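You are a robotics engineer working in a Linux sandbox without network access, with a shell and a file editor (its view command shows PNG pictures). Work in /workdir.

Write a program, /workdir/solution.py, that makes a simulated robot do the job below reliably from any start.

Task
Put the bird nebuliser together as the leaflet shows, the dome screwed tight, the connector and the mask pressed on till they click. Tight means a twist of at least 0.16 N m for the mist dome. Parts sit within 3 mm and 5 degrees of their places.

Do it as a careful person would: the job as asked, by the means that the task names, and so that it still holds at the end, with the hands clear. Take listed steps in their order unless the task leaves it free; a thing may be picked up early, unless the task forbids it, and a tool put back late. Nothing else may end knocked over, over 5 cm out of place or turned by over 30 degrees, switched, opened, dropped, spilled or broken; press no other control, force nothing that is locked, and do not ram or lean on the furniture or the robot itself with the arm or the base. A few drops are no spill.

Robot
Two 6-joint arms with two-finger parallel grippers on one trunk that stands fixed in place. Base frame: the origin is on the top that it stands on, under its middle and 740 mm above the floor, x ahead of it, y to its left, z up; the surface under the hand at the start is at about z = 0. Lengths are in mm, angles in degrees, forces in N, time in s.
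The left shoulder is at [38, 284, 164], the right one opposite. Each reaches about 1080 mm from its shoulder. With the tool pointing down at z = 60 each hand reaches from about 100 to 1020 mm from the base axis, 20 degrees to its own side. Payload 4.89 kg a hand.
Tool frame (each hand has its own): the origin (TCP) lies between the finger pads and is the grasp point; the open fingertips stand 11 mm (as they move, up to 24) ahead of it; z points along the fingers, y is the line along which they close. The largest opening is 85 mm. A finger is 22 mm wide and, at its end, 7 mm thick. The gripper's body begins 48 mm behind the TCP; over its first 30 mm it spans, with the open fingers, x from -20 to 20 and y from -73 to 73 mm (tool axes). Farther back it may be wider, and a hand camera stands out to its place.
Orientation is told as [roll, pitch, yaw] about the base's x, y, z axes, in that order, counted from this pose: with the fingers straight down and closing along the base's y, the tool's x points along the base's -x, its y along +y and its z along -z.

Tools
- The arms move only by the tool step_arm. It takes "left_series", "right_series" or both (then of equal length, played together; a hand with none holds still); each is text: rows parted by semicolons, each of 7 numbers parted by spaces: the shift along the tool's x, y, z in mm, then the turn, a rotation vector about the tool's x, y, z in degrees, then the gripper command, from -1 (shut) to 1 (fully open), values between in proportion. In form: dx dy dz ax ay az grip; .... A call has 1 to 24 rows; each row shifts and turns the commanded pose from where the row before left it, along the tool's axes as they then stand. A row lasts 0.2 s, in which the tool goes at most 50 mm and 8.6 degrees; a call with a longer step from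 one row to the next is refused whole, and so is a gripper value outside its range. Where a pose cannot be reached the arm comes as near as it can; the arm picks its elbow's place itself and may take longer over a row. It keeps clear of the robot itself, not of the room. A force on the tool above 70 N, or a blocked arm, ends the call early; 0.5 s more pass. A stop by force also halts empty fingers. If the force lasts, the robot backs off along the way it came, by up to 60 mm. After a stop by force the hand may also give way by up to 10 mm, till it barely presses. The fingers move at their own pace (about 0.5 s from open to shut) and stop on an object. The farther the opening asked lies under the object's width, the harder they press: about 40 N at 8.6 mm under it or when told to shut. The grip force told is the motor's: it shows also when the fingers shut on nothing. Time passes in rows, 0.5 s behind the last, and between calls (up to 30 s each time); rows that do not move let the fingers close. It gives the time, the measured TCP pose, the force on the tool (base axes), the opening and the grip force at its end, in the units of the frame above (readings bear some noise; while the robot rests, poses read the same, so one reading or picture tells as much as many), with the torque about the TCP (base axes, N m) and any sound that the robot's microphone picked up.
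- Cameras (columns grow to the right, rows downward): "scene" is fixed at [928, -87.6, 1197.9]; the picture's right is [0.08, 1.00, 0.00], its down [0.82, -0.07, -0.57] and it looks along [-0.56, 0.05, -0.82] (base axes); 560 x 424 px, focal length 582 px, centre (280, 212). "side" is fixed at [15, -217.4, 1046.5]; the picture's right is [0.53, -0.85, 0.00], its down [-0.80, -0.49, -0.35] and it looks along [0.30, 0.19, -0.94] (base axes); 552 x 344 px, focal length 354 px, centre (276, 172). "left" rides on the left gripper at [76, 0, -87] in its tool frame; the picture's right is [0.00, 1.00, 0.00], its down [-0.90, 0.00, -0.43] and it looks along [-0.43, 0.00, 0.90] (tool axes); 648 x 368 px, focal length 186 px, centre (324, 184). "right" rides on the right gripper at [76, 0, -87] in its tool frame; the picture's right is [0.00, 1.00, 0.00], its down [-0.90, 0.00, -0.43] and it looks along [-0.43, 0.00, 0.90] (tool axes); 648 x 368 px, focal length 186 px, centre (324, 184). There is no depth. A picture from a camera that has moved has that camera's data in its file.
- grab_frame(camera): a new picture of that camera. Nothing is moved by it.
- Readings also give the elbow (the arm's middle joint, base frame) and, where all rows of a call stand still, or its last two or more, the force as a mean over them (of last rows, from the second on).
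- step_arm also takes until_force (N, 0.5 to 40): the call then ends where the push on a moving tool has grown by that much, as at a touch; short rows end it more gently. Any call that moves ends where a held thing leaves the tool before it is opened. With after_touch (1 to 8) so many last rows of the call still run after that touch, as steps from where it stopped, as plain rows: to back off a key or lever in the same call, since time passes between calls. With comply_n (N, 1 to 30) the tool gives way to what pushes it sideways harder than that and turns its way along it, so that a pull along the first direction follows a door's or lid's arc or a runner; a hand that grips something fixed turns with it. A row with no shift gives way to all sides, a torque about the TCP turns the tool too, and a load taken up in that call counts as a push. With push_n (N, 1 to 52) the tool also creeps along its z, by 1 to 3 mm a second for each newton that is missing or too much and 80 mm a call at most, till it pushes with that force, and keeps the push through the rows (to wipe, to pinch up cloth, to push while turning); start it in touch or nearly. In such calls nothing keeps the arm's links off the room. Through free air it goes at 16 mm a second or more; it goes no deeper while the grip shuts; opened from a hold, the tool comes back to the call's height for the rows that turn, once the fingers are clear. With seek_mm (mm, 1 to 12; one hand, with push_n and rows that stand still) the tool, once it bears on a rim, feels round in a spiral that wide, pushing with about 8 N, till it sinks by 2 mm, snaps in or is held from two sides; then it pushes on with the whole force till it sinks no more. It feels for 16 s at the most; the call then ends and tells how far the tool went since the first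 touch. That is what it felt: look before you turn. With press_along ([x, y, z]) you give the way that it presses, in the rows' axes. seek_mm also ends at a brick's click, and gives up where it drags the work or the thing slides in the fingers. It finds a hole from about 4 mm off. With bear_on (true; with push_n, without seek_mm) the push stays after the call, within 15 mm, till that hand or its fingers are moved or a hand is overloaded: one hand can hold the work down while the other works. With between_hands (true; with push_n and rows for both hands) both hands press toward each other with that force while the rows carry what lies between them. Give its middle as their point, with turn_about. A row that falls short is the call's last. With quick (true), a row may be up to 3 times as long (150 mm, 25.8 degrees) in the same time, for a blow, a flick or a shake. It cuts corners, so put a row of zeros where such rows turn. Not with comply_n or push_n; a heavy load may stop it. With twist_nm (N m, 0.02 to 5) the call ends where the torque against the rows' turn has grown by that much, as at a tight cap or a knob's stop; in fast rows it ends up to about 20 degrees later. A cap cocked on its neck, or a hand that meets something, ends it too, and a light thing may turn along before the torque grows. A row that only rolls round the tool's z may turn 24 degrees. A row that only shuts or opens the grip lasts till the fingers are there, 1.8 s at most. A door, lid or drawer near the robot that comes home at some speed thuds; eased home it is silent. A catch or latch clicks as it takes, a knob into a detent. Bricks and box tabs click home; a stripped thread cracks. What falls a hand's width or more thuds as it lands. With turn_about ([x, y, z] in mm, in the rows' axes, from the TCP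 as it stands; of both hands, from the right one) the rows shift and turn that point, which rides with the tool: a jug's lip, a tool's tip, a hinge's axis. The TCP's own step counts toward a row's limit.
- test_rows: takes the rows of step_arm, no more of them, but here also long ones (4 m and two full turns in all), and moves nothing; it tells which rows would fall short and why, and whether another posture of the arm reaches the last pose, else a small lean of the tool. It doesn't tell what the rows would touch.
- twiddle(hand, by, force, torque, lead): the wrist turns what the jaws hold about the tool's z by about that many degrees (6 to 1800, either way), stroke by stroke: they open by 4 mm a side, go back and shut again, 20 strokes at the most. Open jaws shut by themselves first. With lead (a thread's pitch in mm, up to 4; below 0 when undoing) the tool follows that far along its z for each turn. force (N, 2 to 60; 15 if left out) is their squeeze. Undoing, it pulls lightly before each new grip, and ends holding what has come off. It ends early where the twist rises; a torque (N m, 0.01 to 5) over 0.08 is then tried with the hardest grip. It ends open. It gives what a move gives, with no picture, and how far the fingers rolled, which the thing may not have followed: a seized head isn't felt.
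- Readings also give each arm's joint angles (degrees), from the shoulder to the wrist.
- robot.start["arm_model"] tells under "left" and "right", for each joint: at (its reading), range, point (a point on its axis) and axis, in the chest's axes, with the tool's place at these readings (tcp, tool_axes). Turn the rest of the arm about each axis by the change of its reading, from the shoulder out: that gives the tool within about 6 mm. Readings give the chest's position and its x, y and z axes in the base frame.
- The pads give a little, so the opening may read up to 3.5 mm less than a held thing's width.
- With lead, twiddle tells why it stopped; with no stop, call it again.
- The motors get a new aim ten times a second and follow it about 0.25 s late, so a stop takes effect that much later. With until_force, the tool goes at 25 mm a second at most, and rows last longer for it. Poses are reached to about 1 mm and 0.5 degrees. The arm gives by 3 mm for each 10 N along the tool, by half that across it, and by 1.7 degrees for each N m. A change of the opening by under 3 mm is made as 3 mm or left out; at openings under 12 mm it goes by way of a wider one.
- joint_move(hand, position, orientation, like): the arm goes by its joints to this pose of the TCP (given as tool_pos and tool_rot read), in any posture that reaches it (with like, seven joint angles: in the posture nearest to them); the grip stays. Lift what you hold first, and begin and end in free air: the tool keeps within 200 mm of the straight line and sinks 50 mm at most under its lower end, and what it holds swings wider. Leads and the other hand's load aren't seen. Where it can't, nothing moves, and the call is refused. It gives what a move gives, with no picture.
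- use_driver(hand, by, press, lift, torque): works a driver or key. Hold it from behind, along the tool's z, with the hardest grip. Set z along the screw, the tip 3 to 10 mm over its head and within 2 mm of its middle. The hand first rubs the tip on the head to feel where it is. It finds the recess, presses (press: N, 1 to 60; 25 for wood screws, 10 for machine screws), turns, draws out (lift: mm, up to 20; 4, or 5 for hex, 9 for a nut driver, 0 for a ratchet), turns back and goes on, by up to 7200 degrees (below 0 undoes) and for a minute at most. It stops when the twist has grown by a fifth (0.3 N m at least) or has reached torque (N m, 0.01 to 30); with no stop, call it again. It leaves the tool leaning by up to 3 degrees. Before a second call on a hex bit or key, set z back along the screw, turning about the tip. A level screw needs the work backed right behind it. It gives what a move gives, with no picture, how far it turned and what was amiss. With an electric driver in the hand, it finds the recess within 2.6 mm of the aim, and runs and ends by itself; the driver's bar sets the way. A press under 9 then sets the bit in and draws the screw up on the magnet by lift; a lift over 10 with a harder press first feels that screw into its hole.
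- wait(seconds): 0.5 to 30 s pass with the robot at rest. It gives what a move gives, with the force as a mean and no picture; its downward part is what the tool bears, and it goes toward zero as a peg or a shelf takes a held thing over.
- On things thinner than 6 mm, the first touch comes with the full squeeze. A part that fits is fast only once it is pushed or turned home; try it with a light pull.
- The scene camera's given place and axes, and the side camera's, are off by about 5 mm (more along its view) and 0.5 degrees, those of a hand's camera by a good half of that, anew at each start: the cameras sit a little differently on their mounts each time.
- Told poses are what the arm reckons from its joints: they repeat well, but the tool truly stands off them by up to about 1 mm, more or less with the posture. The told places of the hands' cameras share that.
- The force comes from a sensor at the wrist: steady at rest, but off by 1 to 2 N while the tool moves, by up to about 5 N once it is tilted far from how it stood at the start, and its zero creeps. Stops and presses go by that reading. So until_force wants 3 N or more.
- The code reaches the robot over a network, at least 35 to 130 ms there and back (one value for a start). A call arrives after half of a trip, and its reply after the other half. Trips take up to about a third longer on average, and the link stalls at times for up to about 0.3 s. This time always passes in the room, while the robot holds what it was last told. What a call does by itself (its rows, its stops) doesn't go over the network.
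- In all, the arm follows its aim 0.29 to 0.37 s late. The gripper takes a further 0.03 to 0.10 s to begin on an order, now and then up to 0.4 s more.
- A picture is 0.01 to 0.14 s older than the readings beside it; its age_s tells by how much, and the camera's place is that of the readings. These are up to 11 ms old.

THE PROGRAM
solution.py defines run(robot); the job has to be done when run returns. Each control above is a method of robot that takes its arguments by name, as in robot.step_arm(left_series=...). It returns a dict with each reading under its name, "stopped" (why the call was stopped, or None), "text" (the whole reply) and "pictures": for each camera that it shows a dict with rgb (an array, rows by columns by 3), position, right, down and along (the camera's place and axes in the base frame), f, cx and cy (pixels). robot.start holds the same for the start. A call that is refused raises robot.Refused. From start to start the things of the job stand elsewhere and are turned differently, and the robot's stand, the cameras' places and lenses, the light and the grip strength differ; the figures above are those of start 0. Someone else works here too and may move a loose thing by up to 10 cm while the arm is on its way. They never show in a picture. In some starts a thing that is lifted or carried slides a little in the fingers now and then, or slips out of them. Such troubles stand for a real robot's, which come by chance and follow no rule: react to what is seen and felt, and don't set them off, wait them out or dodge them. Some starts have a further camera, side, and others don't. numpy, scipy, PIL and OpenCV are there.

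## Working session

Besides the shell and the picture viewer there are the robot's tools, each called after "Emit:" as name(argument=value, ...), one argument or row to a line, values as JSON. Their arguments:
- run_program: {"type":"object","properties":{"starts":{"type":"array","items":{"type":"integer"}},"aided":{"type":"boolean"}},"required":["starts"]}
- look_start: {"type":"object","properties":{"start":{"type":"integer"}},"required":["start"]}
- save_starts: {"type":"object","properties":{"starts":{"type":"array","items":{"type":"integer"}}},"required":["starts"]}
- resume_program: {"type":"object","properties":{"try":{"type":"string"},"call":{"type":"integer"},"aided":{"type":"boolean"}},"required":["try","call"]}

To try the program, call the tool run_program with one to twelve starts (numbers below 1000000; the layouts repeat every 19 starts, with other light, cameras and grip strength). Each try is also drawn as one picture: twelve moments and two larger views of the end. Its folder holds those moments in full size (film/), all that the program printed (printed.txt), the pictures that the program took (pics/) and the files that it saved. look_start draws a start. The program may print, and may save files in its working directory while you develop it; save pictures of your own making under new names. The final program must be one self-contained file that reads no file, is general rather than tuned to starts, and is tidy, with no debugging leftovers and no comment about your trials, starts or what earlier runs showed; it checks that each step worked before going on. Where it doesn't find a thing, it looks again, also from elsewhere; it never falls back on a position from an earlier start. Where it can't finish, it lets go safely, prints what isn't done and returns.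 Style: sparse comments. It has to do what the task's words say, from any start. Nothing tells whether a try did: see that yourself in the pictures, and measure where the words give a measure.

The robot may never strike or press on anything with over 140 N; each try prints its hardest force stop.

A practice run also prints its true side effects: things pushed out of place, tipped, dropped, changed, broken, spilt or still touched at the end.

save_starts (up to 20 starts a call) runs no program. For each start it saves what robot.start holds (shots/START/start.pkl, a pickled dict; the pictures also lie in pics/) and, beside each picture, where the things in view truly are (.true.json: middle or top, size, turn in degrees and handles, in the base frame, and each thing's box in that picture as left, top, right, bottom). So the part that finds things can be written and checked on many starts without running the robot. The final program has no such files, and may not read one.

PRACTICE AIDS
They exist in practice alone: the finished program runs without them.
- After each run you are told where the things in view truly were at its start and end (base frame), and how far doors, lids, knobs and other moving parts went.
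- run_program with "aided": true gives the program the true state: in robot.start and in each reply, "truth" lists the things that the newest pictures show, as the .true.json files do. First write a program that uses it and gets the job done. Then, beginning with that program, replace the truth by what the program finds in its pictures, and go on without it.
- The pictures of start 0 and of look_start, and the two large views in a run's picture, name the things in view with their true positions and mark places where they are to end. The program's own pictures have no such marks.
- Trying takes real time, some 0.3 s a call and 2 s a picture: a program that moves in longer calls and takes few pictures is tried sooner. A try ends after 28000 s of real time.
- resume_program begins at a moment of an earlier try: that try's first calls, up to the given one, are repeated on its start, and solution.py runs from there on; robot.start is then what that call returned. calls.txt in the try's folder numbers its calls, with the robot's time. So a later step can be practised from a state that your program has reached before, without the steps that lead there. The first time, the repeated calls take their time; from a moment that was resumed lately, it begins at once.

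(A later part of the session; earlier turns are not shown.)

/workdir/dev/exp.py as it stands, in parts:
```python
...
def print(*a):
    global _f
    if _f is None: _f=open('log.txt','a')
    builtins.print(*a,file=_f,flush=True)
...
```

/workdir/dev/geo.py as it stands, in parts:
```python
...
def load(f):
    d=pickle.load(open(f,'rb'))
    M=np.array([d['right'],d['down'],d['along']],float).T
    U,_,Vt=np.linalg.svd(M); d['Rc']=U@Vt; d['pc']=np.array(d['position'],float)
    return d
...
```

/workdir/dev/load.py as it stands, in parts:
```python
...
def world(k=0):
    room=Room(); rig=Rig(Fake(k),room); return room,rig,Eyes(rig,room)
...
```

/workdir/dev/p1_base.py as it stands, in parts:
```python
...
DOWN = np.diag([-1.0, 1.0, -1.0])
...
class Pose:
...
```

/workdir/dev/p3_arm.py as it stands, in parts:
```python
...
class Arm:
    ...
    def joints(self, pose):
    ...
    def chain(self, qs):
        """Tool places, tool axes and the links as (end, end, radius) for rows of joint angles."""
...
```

View /workdir/tmp/a.png

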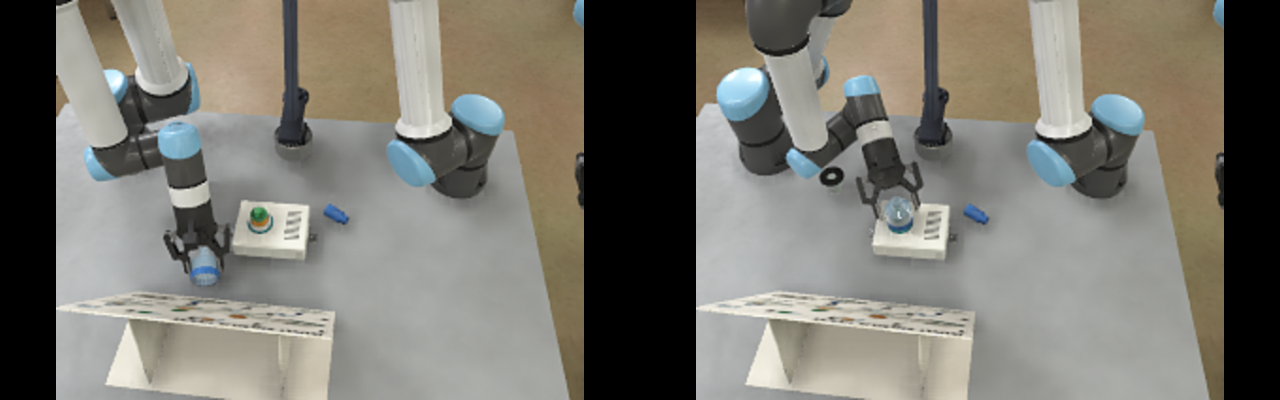

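```bash
cd /workdir && grep -l "leant\|blocked" runs/*/log.txt; cat > tmp/t.py <<'E'
exec(open('/workdir/dev/load.py').read())
import re
room,rig,eyes=world(7)
out=[]
for f in glob.glob('/workdir/runs/02[23]*/log.txt'):
    k=int(f.split('start')[1].split('/')[0])
    room,rig,eyes=world(k)
    for l in open(f):
        m=re.match(r'#(\d+) t\d+ step (\w) (\{.*?\})? ?(\[.*?\]) (\[.*?\])',l)
        if not m: continue
        h='left' if m[2]=='l' else 'right'
        t=Pose(np.array(eval(m[4])),Rotation.from_euler('xyz',eval(m[5]),degrees=True).as_matrix()@DOWN)
        q=rig.arms[h].joints(t)
        if q is None: continue
        L=rig.arms[h].chain(q)[2]
        out.append((L[4][1][0][2],f[14:25],m[1],h,L[4][1][0],L[5][1][0],L[6][1][0],q))
out.sort(key=lambda o:o[0])
seen=set()
for o in out:
    if o[1] not in seen or len(seen)<0: print(*o[1:]); seen.add(o[1])
E
python3 tmp/t.py; python3 - <<'E'
import json
for t in json.load(open('/workdir/shots/7/pics/000_scene.true.json')) if 0 else []: print(t)
import glob; print(glob.glob('/workdir/shots/7/**',recursive=True))
E
```

```text
runs/023_start7/log.txt
022_start6/ 176 left [358.76 -44.24 112.73] [ 252.84 -114.3   112.73] [ 288.19 -167.74  189.51] [ 56.52  50.51  94.62 195.29  87.45  -2.3 ]
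023_start7/ 170 right [ 157.83 -248.1   127.12] [  49.74 -181.42  127.12] [  78.17 -135.35  211.2 ] [ 58.33  33.76 151.88 242.87 118.53  17.26]
023_start10 304 left [210.1  144.52 136.94] [ 99.96  81.28 136.94] [126.79  34.56 221.18] [ 60.14  33.06 134.9  225.35  90.16  -0.09]
023_start14 161 right [ 237.89 -214.31  152.56] [ 143.96 -128.84  152.56] [182.68 -86.28 234.35] [ 47.7   28.27 141.4  224.54  92.08   1.32]
022_start5/ 148 right [ 230.83 -370.57  157.31] [ 200.38 -247.27  157.31] [ 275.56 -228.7   220.58] [ 13.88  24.99 155.27 219.51  98.42  10.17]
023_start2/ 188 right [ 201.34 -274.71  172.9 ] [ 113.43 -183.06  172.9 ] [ 159.99 -138.4   249.3 ] [ 43.81  20.72 151.65 222.18 100.33   8.86]
023_start6/ 283 left [129.73 228.21 177.97] [ 11.93 180.77 177.97] [ 32.29 130.2  261.81] [ 68.06  19.42 151.37 227.76 121.8   19.23]
023_start13 223 left [184.75 258.65 182.76] [ 86.95 177.63 182.76] [148.96 102.77 206.22] [  50.36   18.11  151.34  183.02  133.65 -109.57]
022_start2/ 193 right [ 150.72 -295.76  190.81] [  51.66 -216.29  190.81] [ 113.48 -139.23  206.32] [ 51.26  12.82 158.49 180.23 134.19  77.61]
023_start12 247 left [199.03 369.64 194.94] [161.48 248.32 194.94] [255.43 219.23 213.01] [  17.2    10.98  159.22  180.61  128.95 -106.29]
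023_start9/ 177 right [ 202.35 -266.42  195.05] [ 112.11 -177.05  195.05] [ 161.33 -127.36  266.51] [ 45.28  15.07 150.32 211.01  86.85  -3.37]
023_start8/ 156 right [ 213.46 -288.28  197.62] [ 134.16 -189.08  197.62] [ 195.88 -139.75  258.92] [ 38.64  13.88 151.3  202.99 116.09  29.35]
023_start15 197 right [ 248.25 -203.72  199.94] [ 154.49 -118.05  199.94] [202.55 -65.45 270.11] [ 47.58  19.53 138.84 202.94  92.01   1.84]
023_start11 275 left [194.19 355.7  203.52] [144.76 238.72 203.52] [236.35 200.02 214.18] [ 22.91   7.92 158.8  172.84 129.61 -99.66]
022_start3/ 189 right [ 227.74 -218.98  210.17] [ 132.44 -135.03  210.17] [181.63 -79.19 276.96] [ 48.62  15.58 142.28 199.77  85.53  -4.74]
023_start4/ 167 right [ 232.88 -225.38  219.36] [ 140.23 -138.52  219.36] [193.04 -82.19 282.91] [ 46.84  13.62 142.27 195.34  97.83   9.04]
022_start0/ 184 right [ 220.24 -290.32  220.77] [ 143.77 -188.92  220.77] [ 205.41 -142.44  284.33] [ 37.02   8.17 150.01 197.64  88.17  -2.22]
022_start4/ 181 right [ 234.97 -224.84  222.54] [ 142.7  -137.57  222.54] [196.4  -80.79 284.94] [ 46.59  13.15 141.9  193.65  97.42   9.19]
['/workdir/shots/7/', '/workdir/shots/7/start.pkl', '/workdir/shots/7/pics', '/workdir/shots/7/pics/000_scene.png', '/workdir/shots/7/pics/000_left.json', '/workdir/shots/7/pics/000_left.png', '/workdir/shots/7/pics/000_side.true.json', '/workdir/shots/7/pics/000_scene.json', '/workdir/shots/7/pics/000_scene.true.json', '/workdir/shots/7/pics/000_right.true.json', '/workdir/shots/7/pics/000_right.png', '/workdir/shots/7/pics/000_left.true.json', '/workdir/shots/7/pics/000_side.json', '/workdir/shots/7/pics/000_right.json', '/workdir/shots/7/pics/000_side.png']
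```

```bash
cd /workdir && awk '/mist dome is in place/{f=1} f' runs/023_start12/log.txt | grep -v "wait\|pic v" | cut -c1-270 | head -70
```

```text
>>> The mist dome is in place. [359s]
#200 t336 step r  [400.3, -520.3, 379.9] [0.2, 0.0, 0.2] F [-0.1, 0.8, -0.9] w 85.1 0.1  
#201 t337 step l  [399.1, 520.0, 380.6] [0.1, 0.0, -0.1] F [0.27, 0.09, -0.21] w 85.1 0.0  
#202 test_rows left hand would fall short: row 10 (row 10: the arm would meet the robot's body; short by 4.0 mm and 1.0 degrees; no clear posture reaches the last pose from here; it does with the tool turned by [4.0, 14.0, 2.0] degrees about the base axes)
#203 test_rows left hand would fall short: row 16 (row 16: the arm would meet the robot's body; short by 5.0 mm and 0.0 degrees; no clear posture reaches the last pose from here; it does with the tool turned by [4.0, 14.0, 2.0] degrees about the base axes)
#204 test_rows left hand would fall short: row 18 (row 18: the arm would meet the robot's body; short by 7.0 mm and 0.0 degrees; no clear posture reaches the last pose from here; it does with the tool turned by [4.0, 14.0, 2.0] degrees about the base axes)
#205 test_rows left hand would fall short: row 21 (row 21: the arm would meet the robot's body; short by 5.0 mm and 0.0 degrees; no clear posture reaches the last pose from here; it does with the tool turned by [4.0, 14.0, 2.0] degrees about the base axes)
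#206 test_rows left hand would fall short: row 14 (row 14: the arm would meet the robot's body; short by 5.0 mm and 0.0 degrees; no clear posture reaches the last pose from here; it does with the tool turned by [4.0, 14.0, 2.0] degrees about the base axes)
    travel NO WAY left [205.51 309.99 105.82] [-0.09  0.15 -0.98] (1.0s)
#208 t340 step l  [296.7, 356.8, 117.2] [0.4, 40.2, 0.2] F [1.2, 0.1, -0.3] w 85.1 0.0  
#212 t344 step l  [205.7, 310.8, 106.9] [-0.3, 10.2, -59.2] F [-0.3, 0.6, -0.1] w 85.1 0.1  
    identify nector 0.97 [179.15 356.62  14.9 ] lean 90.0 dir -164 TRUE [179.0, 357.0, 15.0] tilt 90 yaw -164.0 z [0.0, 30.0] (0.3s)
    identify k mask 0.38 [340.6  339.69  22.01] lean 76.0 dir -9 TRUE [388.0, -47.0, 30.0] tilt 0 yaw -88.0 z [0.0, 59.0] (0.9s)
#216 t350 step l  [230.0, 372.5, 67.4] [0.2, 45.3, 16.8] F [1.4, 0.0, -0.3] w 46.5 0.1  
    reach_for left seats False w 30 score -6.5 grasp [193.59 360.73  27.82] [-0.68 -0.19 -0.71] release [347.5  373.    27.82] [-0.35 -0.61 -0.71] (3.0s)
    follow nector 0.96 shift [-0.16  0.27  0.  ] [178.99 356.89  14.9 ] lean 90.0 dir -164 TRUE [179.0, 357.0, 15.0] tilt 90 yaw -164.0 z [0.0, 30.0]
#220 t352 step l  [223.5, 369.9, 60.0] [0.2, 45.2, 16.6] F [2.5, 0.3, -0.6] w 46.5 0.0  
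#221 t354 step l {'until_force': 6} [193.2, 361.4, 28.4] [0.2, 45.2, 16.1] F [1.9, 0.0, -0.7] w 46.5 0.0  
    follow nector 0.92 shift [-0.56 -0.05  0.  ] [178.43 356.84  14.9 ] lean 90.0 dir -164 TRUE [179.0, 357.0, 15.0] tilt 90 yaw -164.0 z [0.0, 30.0]
#224 t358 step l  [193.3, 361.4, 28.5] [0.2, 45.1, 16.1] F [2.09, 0.36, -0.49] w 30.0 47.0  
#225 t359 step l  [192.7, 361.1, 84.1] [0.2, 45.2, 16.1] F [1.6, 0.5, -1.3] w 30.0 46.5  
#227 t361 step l  [347.0, 374.2, 62.9] [0.2, 44.8, 60.3] F [1.2, 1.1, -0.8] w 30.0 46.7  
#228 t364 step l {'until_force': 5} [347.6, 373.5, 28.8] [0.3, 44.9, 60.5] F [2.6, 0.6, 0.7] w 30.0 46.5 UF 
#229 t365 step l  [347.6, 373.5, 28.8] [0.3, 44.9, 60.5] F [2.01, 0.66, -0.21] w 45.9 0.1  
#230 t367 step l  [366.3, 407.2, 67.9] [0.3, 44.9, 60.5] F [1.7, -0.1, -0.8] w 45.9 0.1  
#231 t368 step l  [366.3, 407.1, 67.8] [0.3, 44.9, 60.5] F [1.73, 0.48, -0.88] w 84.8 0.0  
#233 t371 step l  [336.7, 358.3, 120.5] [-0.2, -22.0, 30.1] F [-0.7, 0.5, -0.5] w 84.8 0.0  
#237 t375 step l  [341.3, 357.7, 120.3] [-0.1, -22.0, 120.2] F [-0.8, 0.1, -0.3] w 84.8 0.0  
    identify nector 0.95 [337.78 362.14  14.9 ] lean 90.0 dir -120 TRUE [338.0, 362.0, 15.0] tilt 90 yaw 150.0 z [-2.0, 32.0] (0.3s)
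    identify k mask 0.36 [-51.36 709.64  22.01] lean 76.0 dir -125 TRUE [388.0, -47.0, 30.0] tilt 0 yaw -88.0 z [0.0, 59.0] (0.4s)
    travel NO WAY left [313.59 319.64  66.72] [ 0.35  0.61 -0.71] (0.7s)
    travel NO WAY left [311.31 315.64  62.32] [ 0.38  0.67 -0.64] (0.7s)
#241 t385 step l  [344.9, 38.8, 272.4] [18.7, -11.0, 22.1] F [-1.0, -0.2, 0.1] w 45.9 0.0  
#242 t390 step l  [315.5, 324.6, 70.0] [0.3, 39.7, -119.6] F [-2.0, -1.1, 0.7] w 45.9 0.0  
    reach_for left seats True w 30 score 2.9 grasp [333.58 354.77  28.5 ] [ 0.32  0.56 -0.77] release [315.31 114.29 148.37] [ 0.72 -0.26 -0.64] (10.2s)
    follow nector 0.99 shift [0.22 0.14 0.  ] [338.   362.28  14.9 ] lean 90.0 dir -120 TRUE [338.0, 362.0, 15.0] tilt 90 yaw 150.0 z [-2.0, 32.0]
#246 t392 step l  [318.6, 329.7, 62.6] [0.3, 39.7, -119.6] F [-1.8, -0.7, 1.0] w 45.9 0.1  
#247 t394 step l {'until_force': 6} [332.9, 354.5, 27.9] [0.0, 40.1, -119.8] F [-1.4, -0.8, 1.0] w 45.9 0.1  
    follow nector 0.94 shift [-0.05  0.27  0.  ] [337.95 362.55  14.9 ] lean 90.0 dir -120 TRUE [338.0, 362.0, 15.0] tilt 90 yaw 150.0 z [-2.0, 32.0]
#250 t397 step l  [332.9, 354.4, 28.1] [0.0, 40.1, -119.8] F [-1.64, -0.58, 1.12] w 29.1 46.7  
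#251 t399 step l  [331.8, 354.5, 83.2] [0.0, 40.1, -119.8] F [-1.2, -0.3, 0.0] w 29.1 45.9  
#253 t404 step l  [317.5, 113.2, 205.5] [-0.3, -49.6, -19.7] F [-0.8, 0.8, 0.9] w 29.1 46.8  
#254 t405 step l  [316.3, 114.6, 181.0] [0.0, -50.2, -19.9] F [0.0, 0.8, 0.6] w 29.1 46.7  
    in_hand nector moved [-0.83 -0.04 -0.36] turn 0.4 share 0.93 -> [329.18 109.73 172.42] lean 0.3 dir -16 TRUE [329.0, 110.0, 173.0] tilt 0 yaw 172.0 z [144.0, 201.0] (0.0s)
#257 t408 step l  [315.0, 114.7, 172.6] [0.0, -50.1, -19.9] F [-0.2, 0.8, 1.0] w 29.1 46.9  
    level 135.7 (0.0s)
#258 t410 step l {'until_force': 5} [315.8, 114.6, 159.8] [-0.1, -50.3, -19.9] F [-0.8, 0.6, 0.3] w 29.1 46.1 UF 
    level 122.9 (0.0s)
#259 t411 step l {'until_force': 8} [315.1, 114.8, 157.4] [0.0, -50.3, -19.9] F [-0.5, 0.5, -4.9] w 29.1 46.4 UF 
    level 120.5 (0.0s)
#260 t420 step l {'push_n': 12, 'seek_mm': 4} [313.9, 115.0, 151.9] [0.8, -53.5, -20.6] F [-1.44, 0.68, 8.5] w 29.1 46.0 stopped in row 3 (left hand): it sank and bears again, or is held from two sides; the commanded pose is now the measured one {'the left tool went sin
    level 115.8 (0.0s)
#261 t421 step l  [313.9, 115.0, 152.0] [0.8, -53.6, -20.7] F [-0.68, 0.48, 0.95] w 46.5 0.0  
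#262 t423 step l  [295.3, 121.1, 166.6] [0.8, -53.6, -20.7] F [-0.6, 0.0, 0.2] w 46.5 0.1  {'left hand out of reach, approached as far as the arm can': "row 3 (row 3: the arm would meet the robot's body; short by 8.0 mm and 0.0 degrees)"}
#264 t426 step l  [327.5, 109.7, 216.2] [0.1, 0.2, -30.1] F [-0.4, 0.4, -0.1] w 0.0 24.4  
#265 t427 step l  [327.9, 109.9, 205.2] [0.2, 0.1, -30.1] F [-0.4, 0.4, 0.1] w 0.0 25.0  
#266 t429 step l {'until_force': 6} [328.1, 109.7, 198.2] [0.2, 0.1, -30.1] F [-0.2, 1.0, 1.0] w 0.0 36.6 UF 
#267 t430 step l {'push_n': 14} [328.6, 109.4, 197.8] [0.2, 0.0, -30.1] F [-1.37, 1.52, 11.77] w 0.0 36.7  
#268 t431 step l {'push_n': 22} [328.7, 109.4, 197.7] [0.2, 0.1, -30.1] F [-3.5, 3.12, 19.63] w 0.0 36.6  
#269 t433 step l {'push_n': 30} [328.8, 109.4, 197.5] [0.2, 0.1, -30.1] F [-4.27, 4.37, 28.91] w 0.0 36.6  
#270 t434 step l {'push_n': 38} [328.8, 109.5, 197.4] [0.3, 0.0, -30.1] F [-4.51, 5.15, 36.34] w 0.0 36.8  
#271 t435 step l {'push_n': 45} [328.7, 109.5, 197.2] [0.3, 0.0, -30.1] F [-5.3, 5.97, 43.78] w 0.0 36.9  
#272 t437 step l {'push_n': 52} [328.9, 109.8, 196.8] [0.3, 0.0, -30.1] F [-6.22, 6.89, 50.03] w 0.0 36.8  
#273 t438 step l {'push_n': 52} [329.0, 109.9, 196.7] [0.3, 0.0, -30.1] F [-6.39, 7.11, 51.64] w 0.0 36.4  
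#274 t440 step l  [328.1, 109.8, 231.7] [0.1, 0.0, -30.1] F [0.0, 0.5, -0.6] w 0.0 24.4  
>>> Trying again: the ribbed connector does not click. [490s]
#276 t441 step l  [380.9, 200.3, 380.0] [-0.3, -14.9, 0.3] F [-0.4, 0.1, -0.6] w 0.0 24.9  
#280 t445 step r  [379.3, -200.6, 380.5] [0.0, -14.8, 0.0] F [-0.5, 0.6, -0.4] w 85.1 0.1  
#284 t448 step l  [291.0, 199.5, 400.3] [0.0, 10.0, -0.1] F [0.8, 0.4, -0.5] w 0.0 24.2  
#288 t451 step r  [289.5, -200.2, 400.4] [-0.1, 9.9, 0.2] F [0.1, -0.3, -0.2] w 85.1 0.1  
```

```bash
cd /workdir && awk '/mist baffle is in place/{f=1} f' runs/023_start10/log.txt | grep -v "wait\|pic v\|k mask 0.[2-5]" | cut -c1-250 | head -120
```

```text
>>> The mist baffle is in place. [182s]
#134 t169 step l  [400.3, 520.1, 379.3] [-0.1, -0.1, -0.1] F [0.1, 0.2, -0.1] w 34.0 0.0  
#136 t172 step r  [315.1, -187.6, 135.7] [0.0, -21.8, 30.2] F [0.7, -1.4, 0.4] w 85.2 0.1  
#140 t177 step r  [317.2, -183.3, 135.2] [0.2, -22.0, -60.0] F [0.1, 0.4, -0.3] w 85.2 0.1  
    identify t dome 0.94 [ 322.08 -185.9    29.4 ] lean 90.0 dir -163 TRUE [322.0, -186.0, 29.0] tilt 90 yaw -163.0 z [0.0, 57.0] (1.3s)
    identify nector 0.96 [196.61 106.01  14.9 ] lean 90.0 dir -50 TRUE [197.0, 105.0, 15.0] tilt 90 yaw -50.0 z [0.0, 30.0] (0.1s)
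    identify k mask 0.99 [ 205.51 -313.41   28.65] lean 0.0 dir 0 TRUE [205.0, -312.0, 30.0] tilt 0 yaw -58.0 z [0.0, 59.0] (0.6s)
#144 t184 step r  [335.2, -181.3, 93.2] [0.1, 5.1, 17.0] F [0.0, 1.1, 0.6] w 73.2 0.1  
    reach_for right seats False w 57 score 10.4 grasp [ 331.25 -183.08   38.41] [-0.08 -0.03 -1.  ] release [ 369.59 -180.     38.41] [-0.09  0.   -1.  ] (4.3s)
    follow t dome 0.85 shift [-0.23 -0.1   0.  ] [ 321.85 -186.     29.4 ] lean 90.0 dir -163 TRUE [322.0, -186.0, 29.0] tilt 90 yaw -163.0 z [0.0, 57.0]
#148 t186 step r  [333.9, -182.0, 83.2] [0.1, 5.0, 17.0] F [-0.1, 0.4, 0.7] w 73.2 0.1  
#149 t189 step r {'until_force': 6} [330.1, -183.5, 38.5] [0.1, 5.0, 17.0] F [0.8, 0.2, 0.6] w 73.2 0.1  
    follow t dome 0.67 shift [-0.42 -0.34  0.  ] [ 321.43 -186.33   29.4 ] lean 90.0 dir -163 TRUE [322.0, -186.0, 29.0] tilt 90 yaw -163.0 z [0.0, 57.0]
#152 t192 step r  [330.2, -183.5, 38.9] [0.1, 5.0, 17.0] F [0.3, 0.14, 1.11] w 56.8 36.2  
#153 t193 step r  [330.1, -183.1, 94.1] [0.1, 5.0, 17.0] F [0.2, 0.9, -0.2] w 56.8 37.2  
#155 t195 step r  [369.6, -179.9, 72.7] [0.0, 5.3, -0.1] F [0.1, 0.5, 0.3] w 56.8 36.7  
#156 t198 step r {'until_force': 5} [369.7, -179.6, 38.8] [0.0, 5.3, -0.1] F [0.5, 0.6, 1.2] w 56.8 36.6 UF 
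#157 t199 step r  [369.6, -179.6, 38.8] [0.0, 5.3, -0.1] F [0.18, 0.41, 0.66] w 73.6 0.1  
#158 t200 step r  [373.8, -179.8, 93.4] [0.0, 5.3, -0.1] F [-0.3, -0.2, 0.2] w 73.6 0.2  
#159 t202 step r  [373.7, -179.8, 93.3] [-0.2, 4.8, -0.1] F [0.19, 0.32, 0.18] w 85.2 0.1  
#161 t204 step r  [356.8, -179.7, 135.6] [0.0, -22.1, 0.0] F [0.5, -0.6, -0.2] w 85.2 0.0  
#165 t209 step r  [360.1, -183.0, 135.7] [-0.3, -22.0, 90.2] F [0.6, -0.5, 0.7] w 85.2 0.0  
    identify t dome 0.95 [ 360.98 -182.78   29.4 ] lean 90.0 dir 180 TRUE [361.0, -183.0, 29.0] tilt 90 yaw -90.0 z [-3.0, 60.0] (0.7s)
    identify nector 0.00 None TRUE [197.0, 105.0, 15.0] tilt 90 yaw -50.0 z [0.0, 30.0] (0.0s)
#168 test_rows right hand would fall short: row 18, 19 (row 18: the arm would meet the robot's body; short by 5.0 mm and 0.0 degrees; no clear posture reaches the last pose from here; it does with the tool turned by [11.0, 0.0, 11.0] degrees about th
#169 test_rows right hand would fall short: row 21 (row 21: the arm would meet the robot's body; short by 23.0 mm and 0.0 degrees; no clear posture reaches the last pose from here; it does with the tool turned by [11.0, 0.0, 11.0] degrees about the b
#170 test_rows right hand would fall short: row 24 (row 24: the arm would meet the robot's body; short by 16.0 mm and 0.0 degrees; no clear posture reaches the last pose from here; it does with the tool turned by [11.0, 0.0, 11.0] degrees about the b
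#171 test_rows right hand would fall short: row 15 (row 15: the arm would meet the robot's body; short by 14.0 mm and 0.0 degrees; no clear posture reaches the last pose from here; it does with the tool turned by [11.0, 0.0, 11.0] degrees about the b
#172 test_rows right hand would fall short: row 17 (row 17: the arm would meet the robot's body; short by 12.0 mm and 0.0 degrees; no clear posture reaches the last pose from here; it does with the tool turned by [11.0, 0.0, 11.0] degrees about the b
    travel NO WAY right [ 325.18 -182.59   74.69] [ 0.71 -0.   -0.71] (2.1s)
#173 test_rows right hand would fall short: row 18 (row 18: the arm would meet the robot's body; short by 3.0 mm and 0.0 degrees; no clear posture reaches the last pose from here; it does with the tool turned by [11.0, 0.0, 10.0] degrees about the ba
#175 t218 step r  [329.9, -182.1, 80.0] [0.3, 40.2, 180.0] F [0.4, -1.6, 0.4] w 73.2 0.0  
    reach_for right seats True w 57 score 4.5 grasp [ 364.69 -182.8    36.33] [ 0.64 -0.   -0.77] release [322.52   6.21  87.51] [ 0.63  0.44 -0.64] (6.4s)
    follow t dome 0.91 shift [-0.03  0.06  0.  ] [ 360.95 -182.72   29.4 ] lean 90.0 dir 180 TRUE [361.0, -183.0, 29.0] tilt 90 yaw -90.0 z [-3.0, 60.0]
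#179 t220 step r  [335.8, -183.1, 72.2] [0.3, 40.1, 180.0] F [0.6, -1.5, 0.7] w 73.2 0.1  
#180 t223 step r {'until_force': 6} [364.8, -182.4, 37.2] [0.3, 40.1, 179.9] F [0.8, -1.3, 0.6] w 73.2 0.0  
    follow t dome 0.75 shift [-0.22 -0.1   0.  ] [ 360.73 -182.82   29.4 ] lean 90.0 dir 180 TRUE [361.0, -183.0, 29.0] tilt 90 yaw -90.0 z [-3.0, 60.0]
#183 t226 step r  [364.6, -182.3, 37.4] [0.2, 40.1, -179.9] F [0.67, -1.94, 0.52] w 56.4 36.7  
#184 t228 step r  [364.7, -182.7, 93.5] [0.1, 40.2, -179.9] F [0.5, -1.9, 1.0] w 0.0 5.8 stopped in row 4 (right hand): the held thing left the tool; the commanded pose is now the measured one 
>>> Trying again: the mist dome is not carried as planned (stopped in row 4 (right hand): the held thing left the tool; the commanded pose is now the measured one). [243s]
#185 t229 step r  [364.5, -182.9, 93.7] [0.2, 40.2, -179.9] F [0.78, -1.62, -0.12] w 73.6 0.0  
#186 t231 step r  [328.5, -182.5, 135.9] [0.1, 40.2, -179.9] F [1.2, -2.0, -0.4] w 73.6 0.1  
#188 t237 step r  [379.3, -199.7, 379.7] [0.0, -15.2, -0.1] F [0.6, -0.9, 0.2] w 73.6 0.1  
#192 t240 step l  [379.4, 200.1, 379.8] [0.2, -15.0, -0.2] F [-0.1, 0.3, 0.0] w 34.0 0.0  
#196 t243 step r  [289.8, -199.8, 400.4] [-0.1, 9.8, 0.0] F [0.0, 0.6, 0.5] w 73.6 0.0  
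#200 t246 step l  [289.9, 200.0, 400.6] [-0.1, 9.8, -0.3] F [0.4, -0.5, 0.3] w 34.0 0.1  
    identify t dome 0.87 [ 349.52 -194.31   28.06] lean 122.0 dir 166 TRUE [350.0, -195.0, 28.0] tilt 122 yaw -133.0 z [-26.0, 82.0] (2.3s)
    identify nector 0.98 [195.72 106.12  14.9 ] lean 90.0 dir -51 TRUE [197.0, 105.0, 15.0] tilt 90 yaw -50.0 z [0.0, 30.0] (0.2s)
    identify k mask 0.85 [ 204.58 -311.23   28.65] lean 0.0 dir 0 TRUE [205.0, -312.0, 30.0] tilt 0 yaw -58.0 z [0.0, 59.0] (1.3s)
#204 t254 step l  [399.6, 520.2, 379.4] [-0.4, 0.1, 0.0] F [0.1, -0.7, 0.1] w 34.0 0.0  
#205 t255 step r  [290.2, -199.9, 400.2] [-0.2, 10.0, -0.1] F [0.09, 0.42, 0.58] w 85.2 0.1  
#207 t258 step r  [346.2, -195.4, 133.4] [0.0, -22.0, 30.1] F [0.6, -1.0, 0.4] w 85.2 0.1  
#211 t263 step r  [347.9, -191.7, 133.4] [0.0, -21.8, -59.9] F [0.1, 0.3, -0.1] w 85.2 0.0  
    identify t dome 0.96 [ 350.56 -194.44   28.06] lean 122.0 dir 166 TRUE [350.0, -195.0, 28.0] tilt 122 yaw -133.0 z [-26.0, 82.0] (1.0s)
    identify nector 0.91 [196.59 105.73  14.9 ] lean 90.0 dir -50 TRUE [197.0, 105.0, 15.0] tilt 90 yaw -50.0 z [0.0, 30.0] (0.2s)
    identify k mask 0.93 [ 205.3  -312.83   28.65] lean 0.0 dir 0 TRUE [205.0, -312.0, 30.0] tilt 0 yaw -58.0 z [0.0, 59.0] (0.5s)
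#215 t270 step r  [399.5, -520.0, 379.8] [0.2, -0.3, -0.1] F [0.2, -0.3, 0.4] w 85.2 0.0  
#217 t276 step l  [387.0, -128.9, 380.9] [4.7, -31.8, -15.2] F [-0.1, 0.8, -0.7] w 73.2 0.0  
#218 t278 step l  [322.4, -186.7, 84.0] [0.0, -35.1, -14.2] F [-0.5, 0.1, -0.4] w 73.2 0.1  
    reach_for left seats False w 57 score 7.4 grasp [ 352.76 -195.     40.13] [ 0.56 -0.14 -0.82] release [ 384.16 -207.21   38.43] [ 0.03 -0.05 -1.  ] (9.9s)
    follow t dome 0.94 shift [-0.99 -0.07  0.  ] [ 349.57 -194.51   28.06] lean 122.0 dir 165 TRUE [350.0, -195.0, 28.0] tilt 122 yaw -133.0 z [-26.0, 82.0]
#222 t281 step l  [326.6, -188.7, 76.4] [0.0, -35.1, -14.6] F [-0.6, 0.2, -0.1] w 73.2 0.0  
#223 t283 step l {'until_force': 6} [352.3, -195.5, 39.4] [0.1, -35.0, -15.2] F [-0.5, 0.7, 0.2] w 73.2 0.0  
    follow t dome 0.79 shift [ 0.4 -0.4  0. ] [ 349.96 -194.91   28.06] lean 122.0 dir 165 TRUE [350.0, -195.0, 28.0] tilt 122 yaw -133.0 z [-26.0, 82.0]
#226 t286 step l  [352.2, -195.4, 39.6] [0.1, -35.0, -15.2] F [-0.55, 0.7, -0.05] w 56.8 36.4  
#227 t288 step l  [351.9, -195.0, 94.3] [0.2, -35.0, -15.2] F [-0.8, 0.3, -1.4] w 56.8 36.3  
#229 t290 step l  [384.6, -207.7, 73.7] [-0.1, -2.9, -60.0] F [-0.3, -0.4, -0.6] w 56.8 36.4  
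#230 t293 step l {'until_force': 5} [384.2, -207.3, 38.3] [0.0, -3.0, -59.9] F [0.2, -0.5, 1.3] w 56.8 36.5 UF 
#231 t294 step l  [384.2, -207.3, 38.3] [0.0, -3.0, -59.9] F [-0.04, -0.55, 0.39] w 73.6 0.2  
#232 t296 step l  [383.3, -205.0, 93.5] [0.0, -3.1, -59.9] F [-0.4, -0.5, -0.4] w 73.6 0.1  
#234 t302 step l  [520.6, 361.7, 414.6] [0.4, -0.9, -19.3] F [0.0, -0.5, -0.4] w 73.6 0.1  
#235 t304 step l  [400.0, 519.8, 381.0] [0.1, -0.2, 0.0] F [0.1, -0.8, 0.2] w 73.6 0.2  
#237 t307 step r  [378.2, -201.3, 135.3] [-0.1, -22.0, 29.8] F [0.8, -1.7, 0.6] w 85.2 0.1  
#241 t312 step r  [379.6, -197.1, 135.2] [0.2, -22.0, -60.1] F [-0.2, 0.0, -0.1] w 85.2 0.0  
    identify t dome 0.95 [ 382.68 -198.94   29.4 ] lean 90.0 dir 120 TRUE [383.0, -199.0, 29.0] tilt 90 yaw -150.0 z [-11.0, 69.0] (0.8s)
    identify nector 0.00 None TRUE [197.0, 105.0, 15.0] tilt 90 yaw -50.0 z [0.0, 30.0] (0.1s)
    identify k mask 0.83 [ 204.97 -313.23   28.65] lean 0.0 dir 0 TRUE [205.0, -312.0, 30.0] tilt 0 yaw -58.0 z [0.0, 59.0] (0.5s)
    travel NO WAY right [ 364.58 -168.05   74.69] [ 0.36 -0.61 -0.71] (0.6s)
    travel NO WAY right [ 366.68 -171.63   78.46] [ 0.33 -0.55 -0.77] (1.0s)
#245 t322 step r  [369.7, -175.5, 81.7] [0.2, 34.9, 120.4] F [0.6, 0.0, 0.1] w 73.2 0.0  
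    reach_for right seats True w 57 score 5.7 grasp [ 384.95 -202.81   36.81] [ 0.29 -0.49 -0.82] release [322.52   5.42  86.73] [ 0.63  0.53 -0.57] (7.6s)
    follow t dome 0.77 shift [ 0.04 -0.08  0.  ] [ 382.73 -199.02   29.4 ] lean 90.0 dir 120 TRUE [383.0, -199.0, 29.0] tilt 90 yaw -150.0 z [-11.0, 69.0]
#249 t325 step r  [372.4, -180.3, 73.6] [0.1, 34.8, 120.2] F [0.2, 0.4, 0.2] w 73.2 0.0  
#250 t327 step r {'until_force': 6} [385.5, -202.6, 36.7] [0.1, 34.8, 120.3] F [0.3, 0.3, 0.1] w 73.2 0.0  
    follow t dome 0.76 shift [0.09 0.13 0.  ] [ 382.82 -198.89   29.4 ] lean 90.0 dir 120 TRUE [383.0, -199.0, 29.0] tilt 90 yaw -150.0 z [-11.0, 69.0]
#253 t330 step r  [385.5, -202.4, 36.9] [-0.2, 35.1, 120.4] F [0.54, 0.36, 0.05] w 56.4 36.5  
#254 t332 step r  [384.8, -203.0, 92.3] [-0.2, 35.0, 120.4] F [0.6, 0.2, -0.8] w 56.4 36.9  
#256 t337 step r  [322.2, 5.0, 146.4] [-0.2, -54.9, 40.2] F [1.3, -3.1, 0.7] w 56.4 36.8  
    in_hand t dome moved [0.06 0.3  0.73] turn 1.2 share 0.75 -> [328.84  11.36 150.54] lean 1.2 dir 48 TRUE [329.0, 11.0, 151.0] tilt 1 yaw -179.0 z [113.0, 188.0] (0.0s)
#259 t340 step r  [321.8, 4.2, 138.9] [-0.3, -56.1, 40.3] F [1.2, -3.0, 1.0] w 56.4 37.0  
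    level 105.8 (0.0s)
#260 t344 step r {'until_force': 5} [321.0, 4.4, 95.4] [0.2, -56.0, 39.9] F [1.2, -3.3, 1.8] w 56.4 36.0 UF 
    level 62.3 (0.0s)
#261 t345 step r  [322.0, 4.0, 95.3] [0.2, -56.0, 39.9] F [1.17, -3.24, 1.1] w 73.6 0.1  
#262 t346 step r  [287.3, -25.9, 125.8] [0.2, -56.0, 40.0] F [1.4, -3.0, 0.8] w 73.6 0.1  
#264 t350 step r  [328.2, 10.2, 181.5] [-0.3, 0.0, 89.9] F [0.4, 0.0, 0.5] w 76.4 0.0  
#265 t354 step r {'until_force': 8} [328.4, 10.6, 100.0] [-0.3, 0.0, 89.8] F [0.1, 0.1, 0.8] w 76.4 0.0  
#266 t427 twid r {'by': 1260, 'force': 20, 'torque': 0.35, 'lead': 3} [327.8, 10.3, 92.6] [-0.2, 0.0, -44.1] F [0.33, -0.07, 0.01] w 70.8 0.2 the twist at the wrist rose to the torque asked for {'fingers rolled': 1046.0, 'strokes': 8}
#267 t433 step r  [327.9, 10.4, 92.3] [0.0, 0.0, 90.3] F [-0.1, 0.1, 0.1] w 74.8 0.1  
#268 t445 twid r {'by': 1260, 'force': 20, 'torque': 0.35, 'lead': 3} [327.9, 10.3, 93.1] [0.1, 0.0, 86.4] F [0.63, 0.32, 0.26] w 70.4 0.0 the twist at the wrist rose to the torque asked for {'fingers rolled': 0.0, 'strokes': 2}
#269 t447 step r  [327.5, 9.9, 148.3] [0.0, -0.1, 86.4] F [0.6, 0.0, 0.1] w 75.6 0.1  
#270 t448 step r  [327.5, 9.9, 148.2] [0.0, -0.1, 86.4] F [0.5, -0.08, -0.12] w 85.2 0.1  
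#272 t450 step r  [326.3, 6.7, 181.2] [0.1, -29.9, 59.9] F [0.7, -1.8, 0.2] w 85.2 0.0  
    sits t dome True off [-0.09  0.73 -1.71] lean 1.2 share 0.92 TRUE [328.0, 10.0, 91.0] tilt 0 yaw -177.0 z [54.0, 128.0] (0.0s)
>>> The mist dome is in place. [457s]
#276 t456 step r  [400.8, -519.5, 380.2] [0.0, -0.2, 0.2] F [0.7, 0.4, -0.5] w 85.2 0.0  
#277 t457 step l  [400.1, 519.6, 381.0] [0.1, -0.2, 0.0] F [0.34, -0.71, 0.23] w 85.2 0.1  
#279 t461 step l  [195.1, 108.3, 119.8] [0.5, -22.1, -60.0] F [0.6, 0.0, -0.3] w 85.2 0.1  
#283 t466 step l  [194.5, 104.4, 120.1] [0.2, -22.1, 29.8] F [0.4, 0.8, -0.3] w 85.2 0.0  
    identify nector 0.97 [196.54 105.69  14.9 ] lean 90.0 dir -51 TRUE [197.0, 105.0, 15.0] tilt 90 yaw -50.0 z [0.0, 30.0] (0.4s)
#287 t472 step l  [217.5, 80.6, 76.5] [-0.1, 29.9, -50.6] F [0.7, -1.3, 0.8] w 46.4 0.0  
    reach_for left seats True w 30 score -1.2 grasp [199.7  101.82  29.26] [-0.32  0.39 -0.87] release [316.42  18.43 145.4 ] [ 0.71 -0.5  -0.5 ] (3.8s)
    follow nector 0.93 shift [-0.37 -0.03  0.  ] [196.17 105.66  14.9 ] lean 90.0 dir -51 TRUE [197.0, 105.0, 15.0] tilt 90 yaw -50.0 z [0.0, 30.0]
#291 t475 step l  [214.2, 84.6, 68.8] [0.0, 29.9, -50.7] F [1.1, -1.4, 0.7] w 46.4 0.2  
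#292 t477 step l {'until_force': 6} [200.0, 101.5, 29.2] [0.0, 29.9, -50.7] F [0.3, -1.2, 1.1] w 46.4 0.0  
    follow nector 0.83 shift [-0.02  0.04  0.  ] [196.15 105.7   14.9 ] lean 90.0 dir -51 TRUE [197.0, 105.0, 15.0] tilt 90 yaw -50.0 z [0.0, 30.0]
#295 t480 step l  [200.1, 101.3, 29.4] [0.0, 29.9, -50.7] F [0.54, -1.2, 1.41] w 30.0 36.7  
#296 t482 step l  [200.6, 101.2, 84.7] [0.0, 29.9, -50.6] F [0.1, -0.7, 0.1] w 30.0 36.4  
#298 t488 step l  [319.7, 13.6, 242.8] [-0.4, -60.2, -34.8] F [-0.4, 0.0, -1.4] w 30.0 35.9  
#299 t489 step l  [315.5, 18.5, 178.4] [-0.3, -60.1, -34.9] F [-0.1, 0.0, -0.9] w 30.0 36.6  
```

```bash
cd /workdir && awk '/^#299 /{f=1} f' runs/023_start10/log.txt | grep -v "wait\|pic v\|k mask 0.[2-5]" | cut -c1-230 | head -48; echo; grep -B4 -A1 "left the tool" runs/023_start13/log.txt | cut -c1-230; grep ">>>" runs/023_start1[0345]/log.txt | cut -c1-150
```

```text
#299 t489 step l  [315.5, 18.5, 178.4] [-0.3, -60.1, -34.9] F [-0.1, 0.0, -0.9] w 30.0 36.6  
    in_hand nector moved [-3.48 -0.12  3.33] turn 7.5 share 0.80 -> [334.22   5.15 173.9 ] lean 7.5 dir -34 TRUE [334.0, 6.0, 174.0] tilt 8 yaw 145.0 z [144.0, 204.0] (0.1s)
>>> Trying again: the ribbed connector has shifted in the fingers. [495s]
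#303 t493 step l  [228.8, -141.8, 91.0] [0.3, -57.4, -60.3] F [-0.5, -0.3, -0.8] w 0.0 28.4 stopped in row 12 (left hand): the held thing left the tool; the commanded pose is now the measured one {'heard': 'thud'}
>>> Trying again: the left hand did not arrive (stopped in row 12 (left hand): the held thing left the tool; the commanded pose is now the measured one). [498s]
#304 t495 step l  [228.9, -141.9, 90.8] [0.3, -57.4, -60.3] F [-0.39, -0.29, -0.77] w 45.6 0.1  
#305 t496 step l  [205.5, -101.6, 120.7] [0.3, -57.4, -60.3] F [-0.2, -0.6, -1.4] w 45.6 0.0  
#307 t500 step l  [380.0, 200.2, 380.2] [-0.2, -14.9, 0.0] F [0.2, -1.1, -0.4] w 45.6 0.0  
#311 t504 step r  [379.2, -200.0, 379.3] [-0.2, -15.0, 0.3] F [0.7, -0.4, 0.5] w 85.2 0.2  
#315 t507 step l  [290.5, 200.2, 399.9] [0.1, 9.8, -0.1] F [0.2, -1.3, 0.1] w 45.6 0.0  
#319 t510 step r  [290.1, -199.9, 399.3] [-0.1, 9.8, 0.0] F [0.3, 0.6, 0.8] w 85.2 0.0  
    identify nector 0.94 [133.62 -10.88  14.9 ] lean 90.0 dir -61 TRUE [135.0, -12.0, 15.0] tilt 90 yaw -151.0 z [-5.0, 35.0] (0.2s)
    identify k mask 0.85 [ 204.49 -311.41   28.65] lean 0.0 dir 0 TRUE [205.0, -312.0, 30.0] tilt 0 yaw -58.0 z [0.0, 59.0] (1.5s)
#323 t516 step l  [400.2, 519.9, 380.4] [-0.2, 0.0, -0.2] F [0.1, -0.8, 0.0] w 45.6 0.1  
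#325 t519 step r  [159.9, 34.8, 105.2] [-0.1, 10.2, 59.8] F [0.4, 0.9, 0.4] w 85.2 0.1  
#329 t524 step r  [136.3, -12.7, 119.8] [0.2, -21.8, 150.0] F [0.5, 1.0, 1.0] w 85.2 0.2  
    identify nector 0.98 [135.09 -11.56  14.9 ] lean 90.0 dir -61 TRUE [135.0, -12.0, 15.0] tilt 90 yaw -151.0 z [-5.0, 35.0] (0.3s)
    identify k mask 0.61 [128.65 664.07  28.65] lean 180.0 dir 90 TRUE [205.0, -312.0, 30.0] tilt 0 yaw -58.0 z [0.0, 59.0] (0.6s)
#333 t532 step r  [400.1, -519.8, 379.5] [0.2, -0.2, -0.2] F [0.4, 0.7, -0.1] w 85.2 0.1  
#335 t538 step l  [172.8, -78.3, 218.2] [-0.1, 45.2, -60.9] F [-0.3, -1.7, 1.0] w 45.6 0.1  
#336 t539 step l  [160.1, -54.7, 65.9] [-0.1, 45.1, -61.0] F [-0.3, -1.9, 0.5] w 45.6 0.1  
    reach_for left seats True w 30 score 6.3 grasp [139.94 -20.32  27.82] [-0.34  0.62 -0.71] release [318.29  18.49 150.43] [ 0.54 -0.45 -0.71] (10.1s)
    follow nector 0.92 shift [-1.35  0.63  0.  ] [133.75 -10.93  14.9 ] lean 90.0 dir -61 TRUE [135.0, -12.0, 15.0] tilt 90 yaw -151.0 z [-5.0, 35.0]
#340 t541 step l  [154.2, -47.3, 59.6] [-0.1, 45.0, -61.4] F [0.6, -1.8, 0.7] w 45.6 0.0  
#341 t544 step l {'until_force': 6} [139.1, -19.5, 28.0] [-0.1, 44.9, -61.4] F [0.2, -1.9, 0.6] w 45.6 0.0  
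    follow nector 0.78 shift [ 0.57 -0.55  0.  ] [134.31 -11.49  14.9 ] lean 90.0 dir -62 TRUE [135.0, -12.0, 15.0] tilt 90 yaw -151.0 z [-5.0, 35.0]
#344 t547 step l  [139.2, -19.6, 28.0] [-0.1, 44.9, -61.4] F [0.35, -1.8, 0.95] w 30.0 36.9  
#345 t548 step l  [139.5, -20.0, 82.7] [-0.1, 44.9, -61.4] F [0.3, -1.6, 0.3] w 30.0 36.8  
#347 t553 step l  [317.1, 18.5, 182.0] [0.1, -45.3, -40.0] F [-0.2, 0.3, -0.5] w 30.0 36.6  
    in_hand nector moved [-0.25 -0.12 -0.41] turn 0.2 share 0.95 -> [327.16   9.98 173.3 ] lean 0.1 dir -117 TRUE [327.0, 11.0, 173.0] tilt 0 yaw -105.0 z [145.0, 201.0] (0.0s)
#350 t556 step l  [317.2, 18.9, 173.4] [0.1, -45.2, -40.0] F [-0.5, 0.2, -0.5] w 30.0 36.6  
    level 135.6 (0.0s)
#351 t558 step l {'until_force': 5} [317.5, 18.4, 159.5] [0.1, -45.2, -40.0] F [0.2, -0.1, -1.2] w 30.0 36.9 UF 
    level 121.7 (0.0s)
#352 t559 step l {'until_force': 8} [318.1, 18.4, 157.1] [0.1, -45.0, -40.0] F [1.3, -0.2, -7.1] w 29.6 36.5 UF 
    level 119.3 (0.0s)
#353 t572 step l {'push_n': 12, 'seek_mm': 4} [315.9, 20.4, 152.4] [-1.0, -50.3, -39.4] F [-0.17, 0.79, 7.0] w 29.6 36.1 stopped in row 3 (left hand): it sank and bears again, or is held from two sides; the commanded pose is now t
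    level 115.9 (0.0s)
#354 t574 step l  [315.9, 20.4, 152.4] [-1.0, -50.3, -39.4] F [-0.38, 0.02, -0.96] w 45.6 0.1  
#355 t575 step l  [284.0, 47.9, 186.3] [-1.0, -50.3, -39.4] F [-0.1, -0.3, -0.9] w 45.6 0.2  
#357 t578 step l  [327.0, 10.2, 218.2] [0.0, 0.2, -30.2] F [-0.2, -0.5, 1.0] w 0.0 23.7  
#358 t579 step l  [327.0, 10.2, 205.7] [0.0, 0.1, -30.2] F [-0.1, -0.4, 0.7] w 0.0 23.3  
#359 t582 step l {'until_force': 6} [328.1, 9.5, 196.9] [0.0, 0.1, -30.2] F [0.4, -1.2, 1.5] w 0.0 23.5 UF 
#360 t583 step l {'push_n': 14} [328.0, 9.4, 196.5] [-0.1, -0.3, -30.2] F [0.54, -0.68, 10.99] w 0.0 26.9  
#361 t584 step l {'push_n': 22} [329.0, 9.0, 196.1] [-0.2, -0.6, -30.2] F [0.86, -1.67, 18.89] w 0.0 26.9  
#362 t586 step l {'push_n': 30} [329.5, 7.8, 195.3] [-0.2, -0.8, -30.2] F [1.53, -2.28, 26.57] w 0.0 27.3  
#363 t587 step l {'push_n': 38} [330.1, 7.1, 191.0] [-0.5, -1.0, -30.2] F [2.31, -4.66, 30.04] w 0.0 26.7  {'heard': 'snap'}
#364 t589 step l  [327.3, 10.8, 230.8] [0.0, 0.1, -30.2] F [0.0, -0.8, -0.6] w 0.0 23.3  

#179 pic v036 left
    follow t dome 0.87 shift [0.1  0.11 0.  ] [285.22 198.81  29.4 ] lean 90.0 dir -150 TRUE [285.0, 199.0, 29.0] tilt 90 yaw -60.0 z [-3.0, 60.0]
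#180 t228 step l  [287.7, 200.5, 36.2] [0.0, 40.0, -150.0] F [-1.54, -0.25, 2.2] w 56.4 41.3  
#181 t230 step l  [287.7, 200.6, 91.8] [0.0, 40.0, -150.0] F [-1.3, -0.4, 1.2] w 56.4 41.4  
#183 t231 step l  [291.1, 197.0, 176.7] [0.2, 40.0, -150.0] F [-1.2, -0.1, 1.7] w 0.0 27.3 stopped in row 5 (left hand): the held thing left the tool; the commanded pose is now the measured one 
>>> Trying again: the left hand did not arrive (stopped in row 5 (left hand): the held thing left the tool; the commanded pose is now the measured one). [250s]
#184 t233 step l  [291.0, 196.9, 176.7] [0.2, 40.0, -150.1] F [-1.4, -0.25, 1.57] w 72.8 0.0  
--
#337 t534 step r {'push_n': 14} [228.5, -39.6, 234.9] [0.2, -0.2, 60.0] F [-1.33, 0.69, 11.16] w 32.5 1.5  
#338 t535 step r {'push_n': 22} [228.4, -39.3, 234.6] [0.2, -0.2, 60.0] F [-1.64, 0.94, 19.84] w 32.5 1.6  
#339 t536 step r {'push_n': 30} [228.6, -39.2, 234.3] [0.2, -0.2, 60.0] F [-2.7, 0.31, 27.55] w 33.2 4.0  
#340 t538 step r {'push_n': 38} [227.5, -39.0, 233.4] [0.1, -0.1, 60.0] F [-5.23, -0.67, 35.02] w 31.6 9.3  {'heard': 'snap'}
#341 t539 step r  [228.4, -39.9, 238.8] [-0.2, 0.3, 60.0] F [-0.4, 1.0, 0.6] w 32.5 0.0 stopped in row 2 (right hand): the held thing left the tool; the commanded pose is now the measured one 
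#342 t540 step r  [227.4, -39.7, 287.8] [0.2, 0.0, 60.0] F [0.0, 0.8, 1.0] w 32.5 0.0  
runs/023_start10/log.txt:>>> The medicine cup is in place. [134s]
runs/023_start10/log.txt:>>> The mist baffle is in place. [182s]
runs/023_start10/log.txt:>>> Trying again: the mist dome is not carried as planned (stopped in row 4 (right hand): the held thing left the tool; the c
runs/023_start10/log.txt:>>> The mist dome is in place. [457s]
runs/023_start10/log.txt:>>> Trying again: the ribbed connector has shifted in the fingers. [495s]
runs/023_start10/log.txt:>>> Trying again: the left hand did not arrive (stopped in row 12 (left hand): the held thing left the tool; the commanded po
runs/023_start10/log.txt:>>> The ribbed connector is in place. [602s]
runs/023_start10/log.txt:>>> The beak mask is in place. [658s]
runs/023_start13/log.txt:>>> The medicine cup is in place. [137s]
runs/023_start13/log.txt:>>> The mist baffle is in place. [182s]
runs/023_start13/log.txt:>>> Trying again: the left hand did not arrive (stopped in row 5 (left hand): the held thing left the tool; the commanded pos
runs/023_start13/log.txt:>>> The mist dome is in place. [433s]
runs/023_start13/log.txt:>>> The ribbed connector is in place. [531s]
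runs/023_start13/log.txt:>>> The beak mask is in place. [593s]
runs/023_start14/log.txt:>>> The medicine cup is in place. [144s]
runs/023_start14/log.txt:>>> The mist baffle is in place. [186s]
runs/023_start14/log.txt:>>> The mist dome is in place. [339s]
runs/023_start14/log.txt:>>> Trying again: the ribbed connector does not go in. [581s]
runs/023_start14/log.txt:>>> The ribbed connector is in place. [671s]
runs/023_start14/log.txt:>>> The beak mask is in place. [726s]
runs/023_start15/log.txt:>>> Trying again: the medicine cup is not where it was. [125s]
runs/023_start15/log.txt:>>> The medicine cup is in place. [198s]
runs/023_start15/log.txt:>>> The mist baffle is in place. [237s]
runs/023_start15/log.txt:>>> The mist dome is in place. [383s]
runs/023_start15/log.txt:>>> The ribbed connector is in place. [506s]
runs/023_start15/log.txt:>>> The beak mask is in place. [561s]
```

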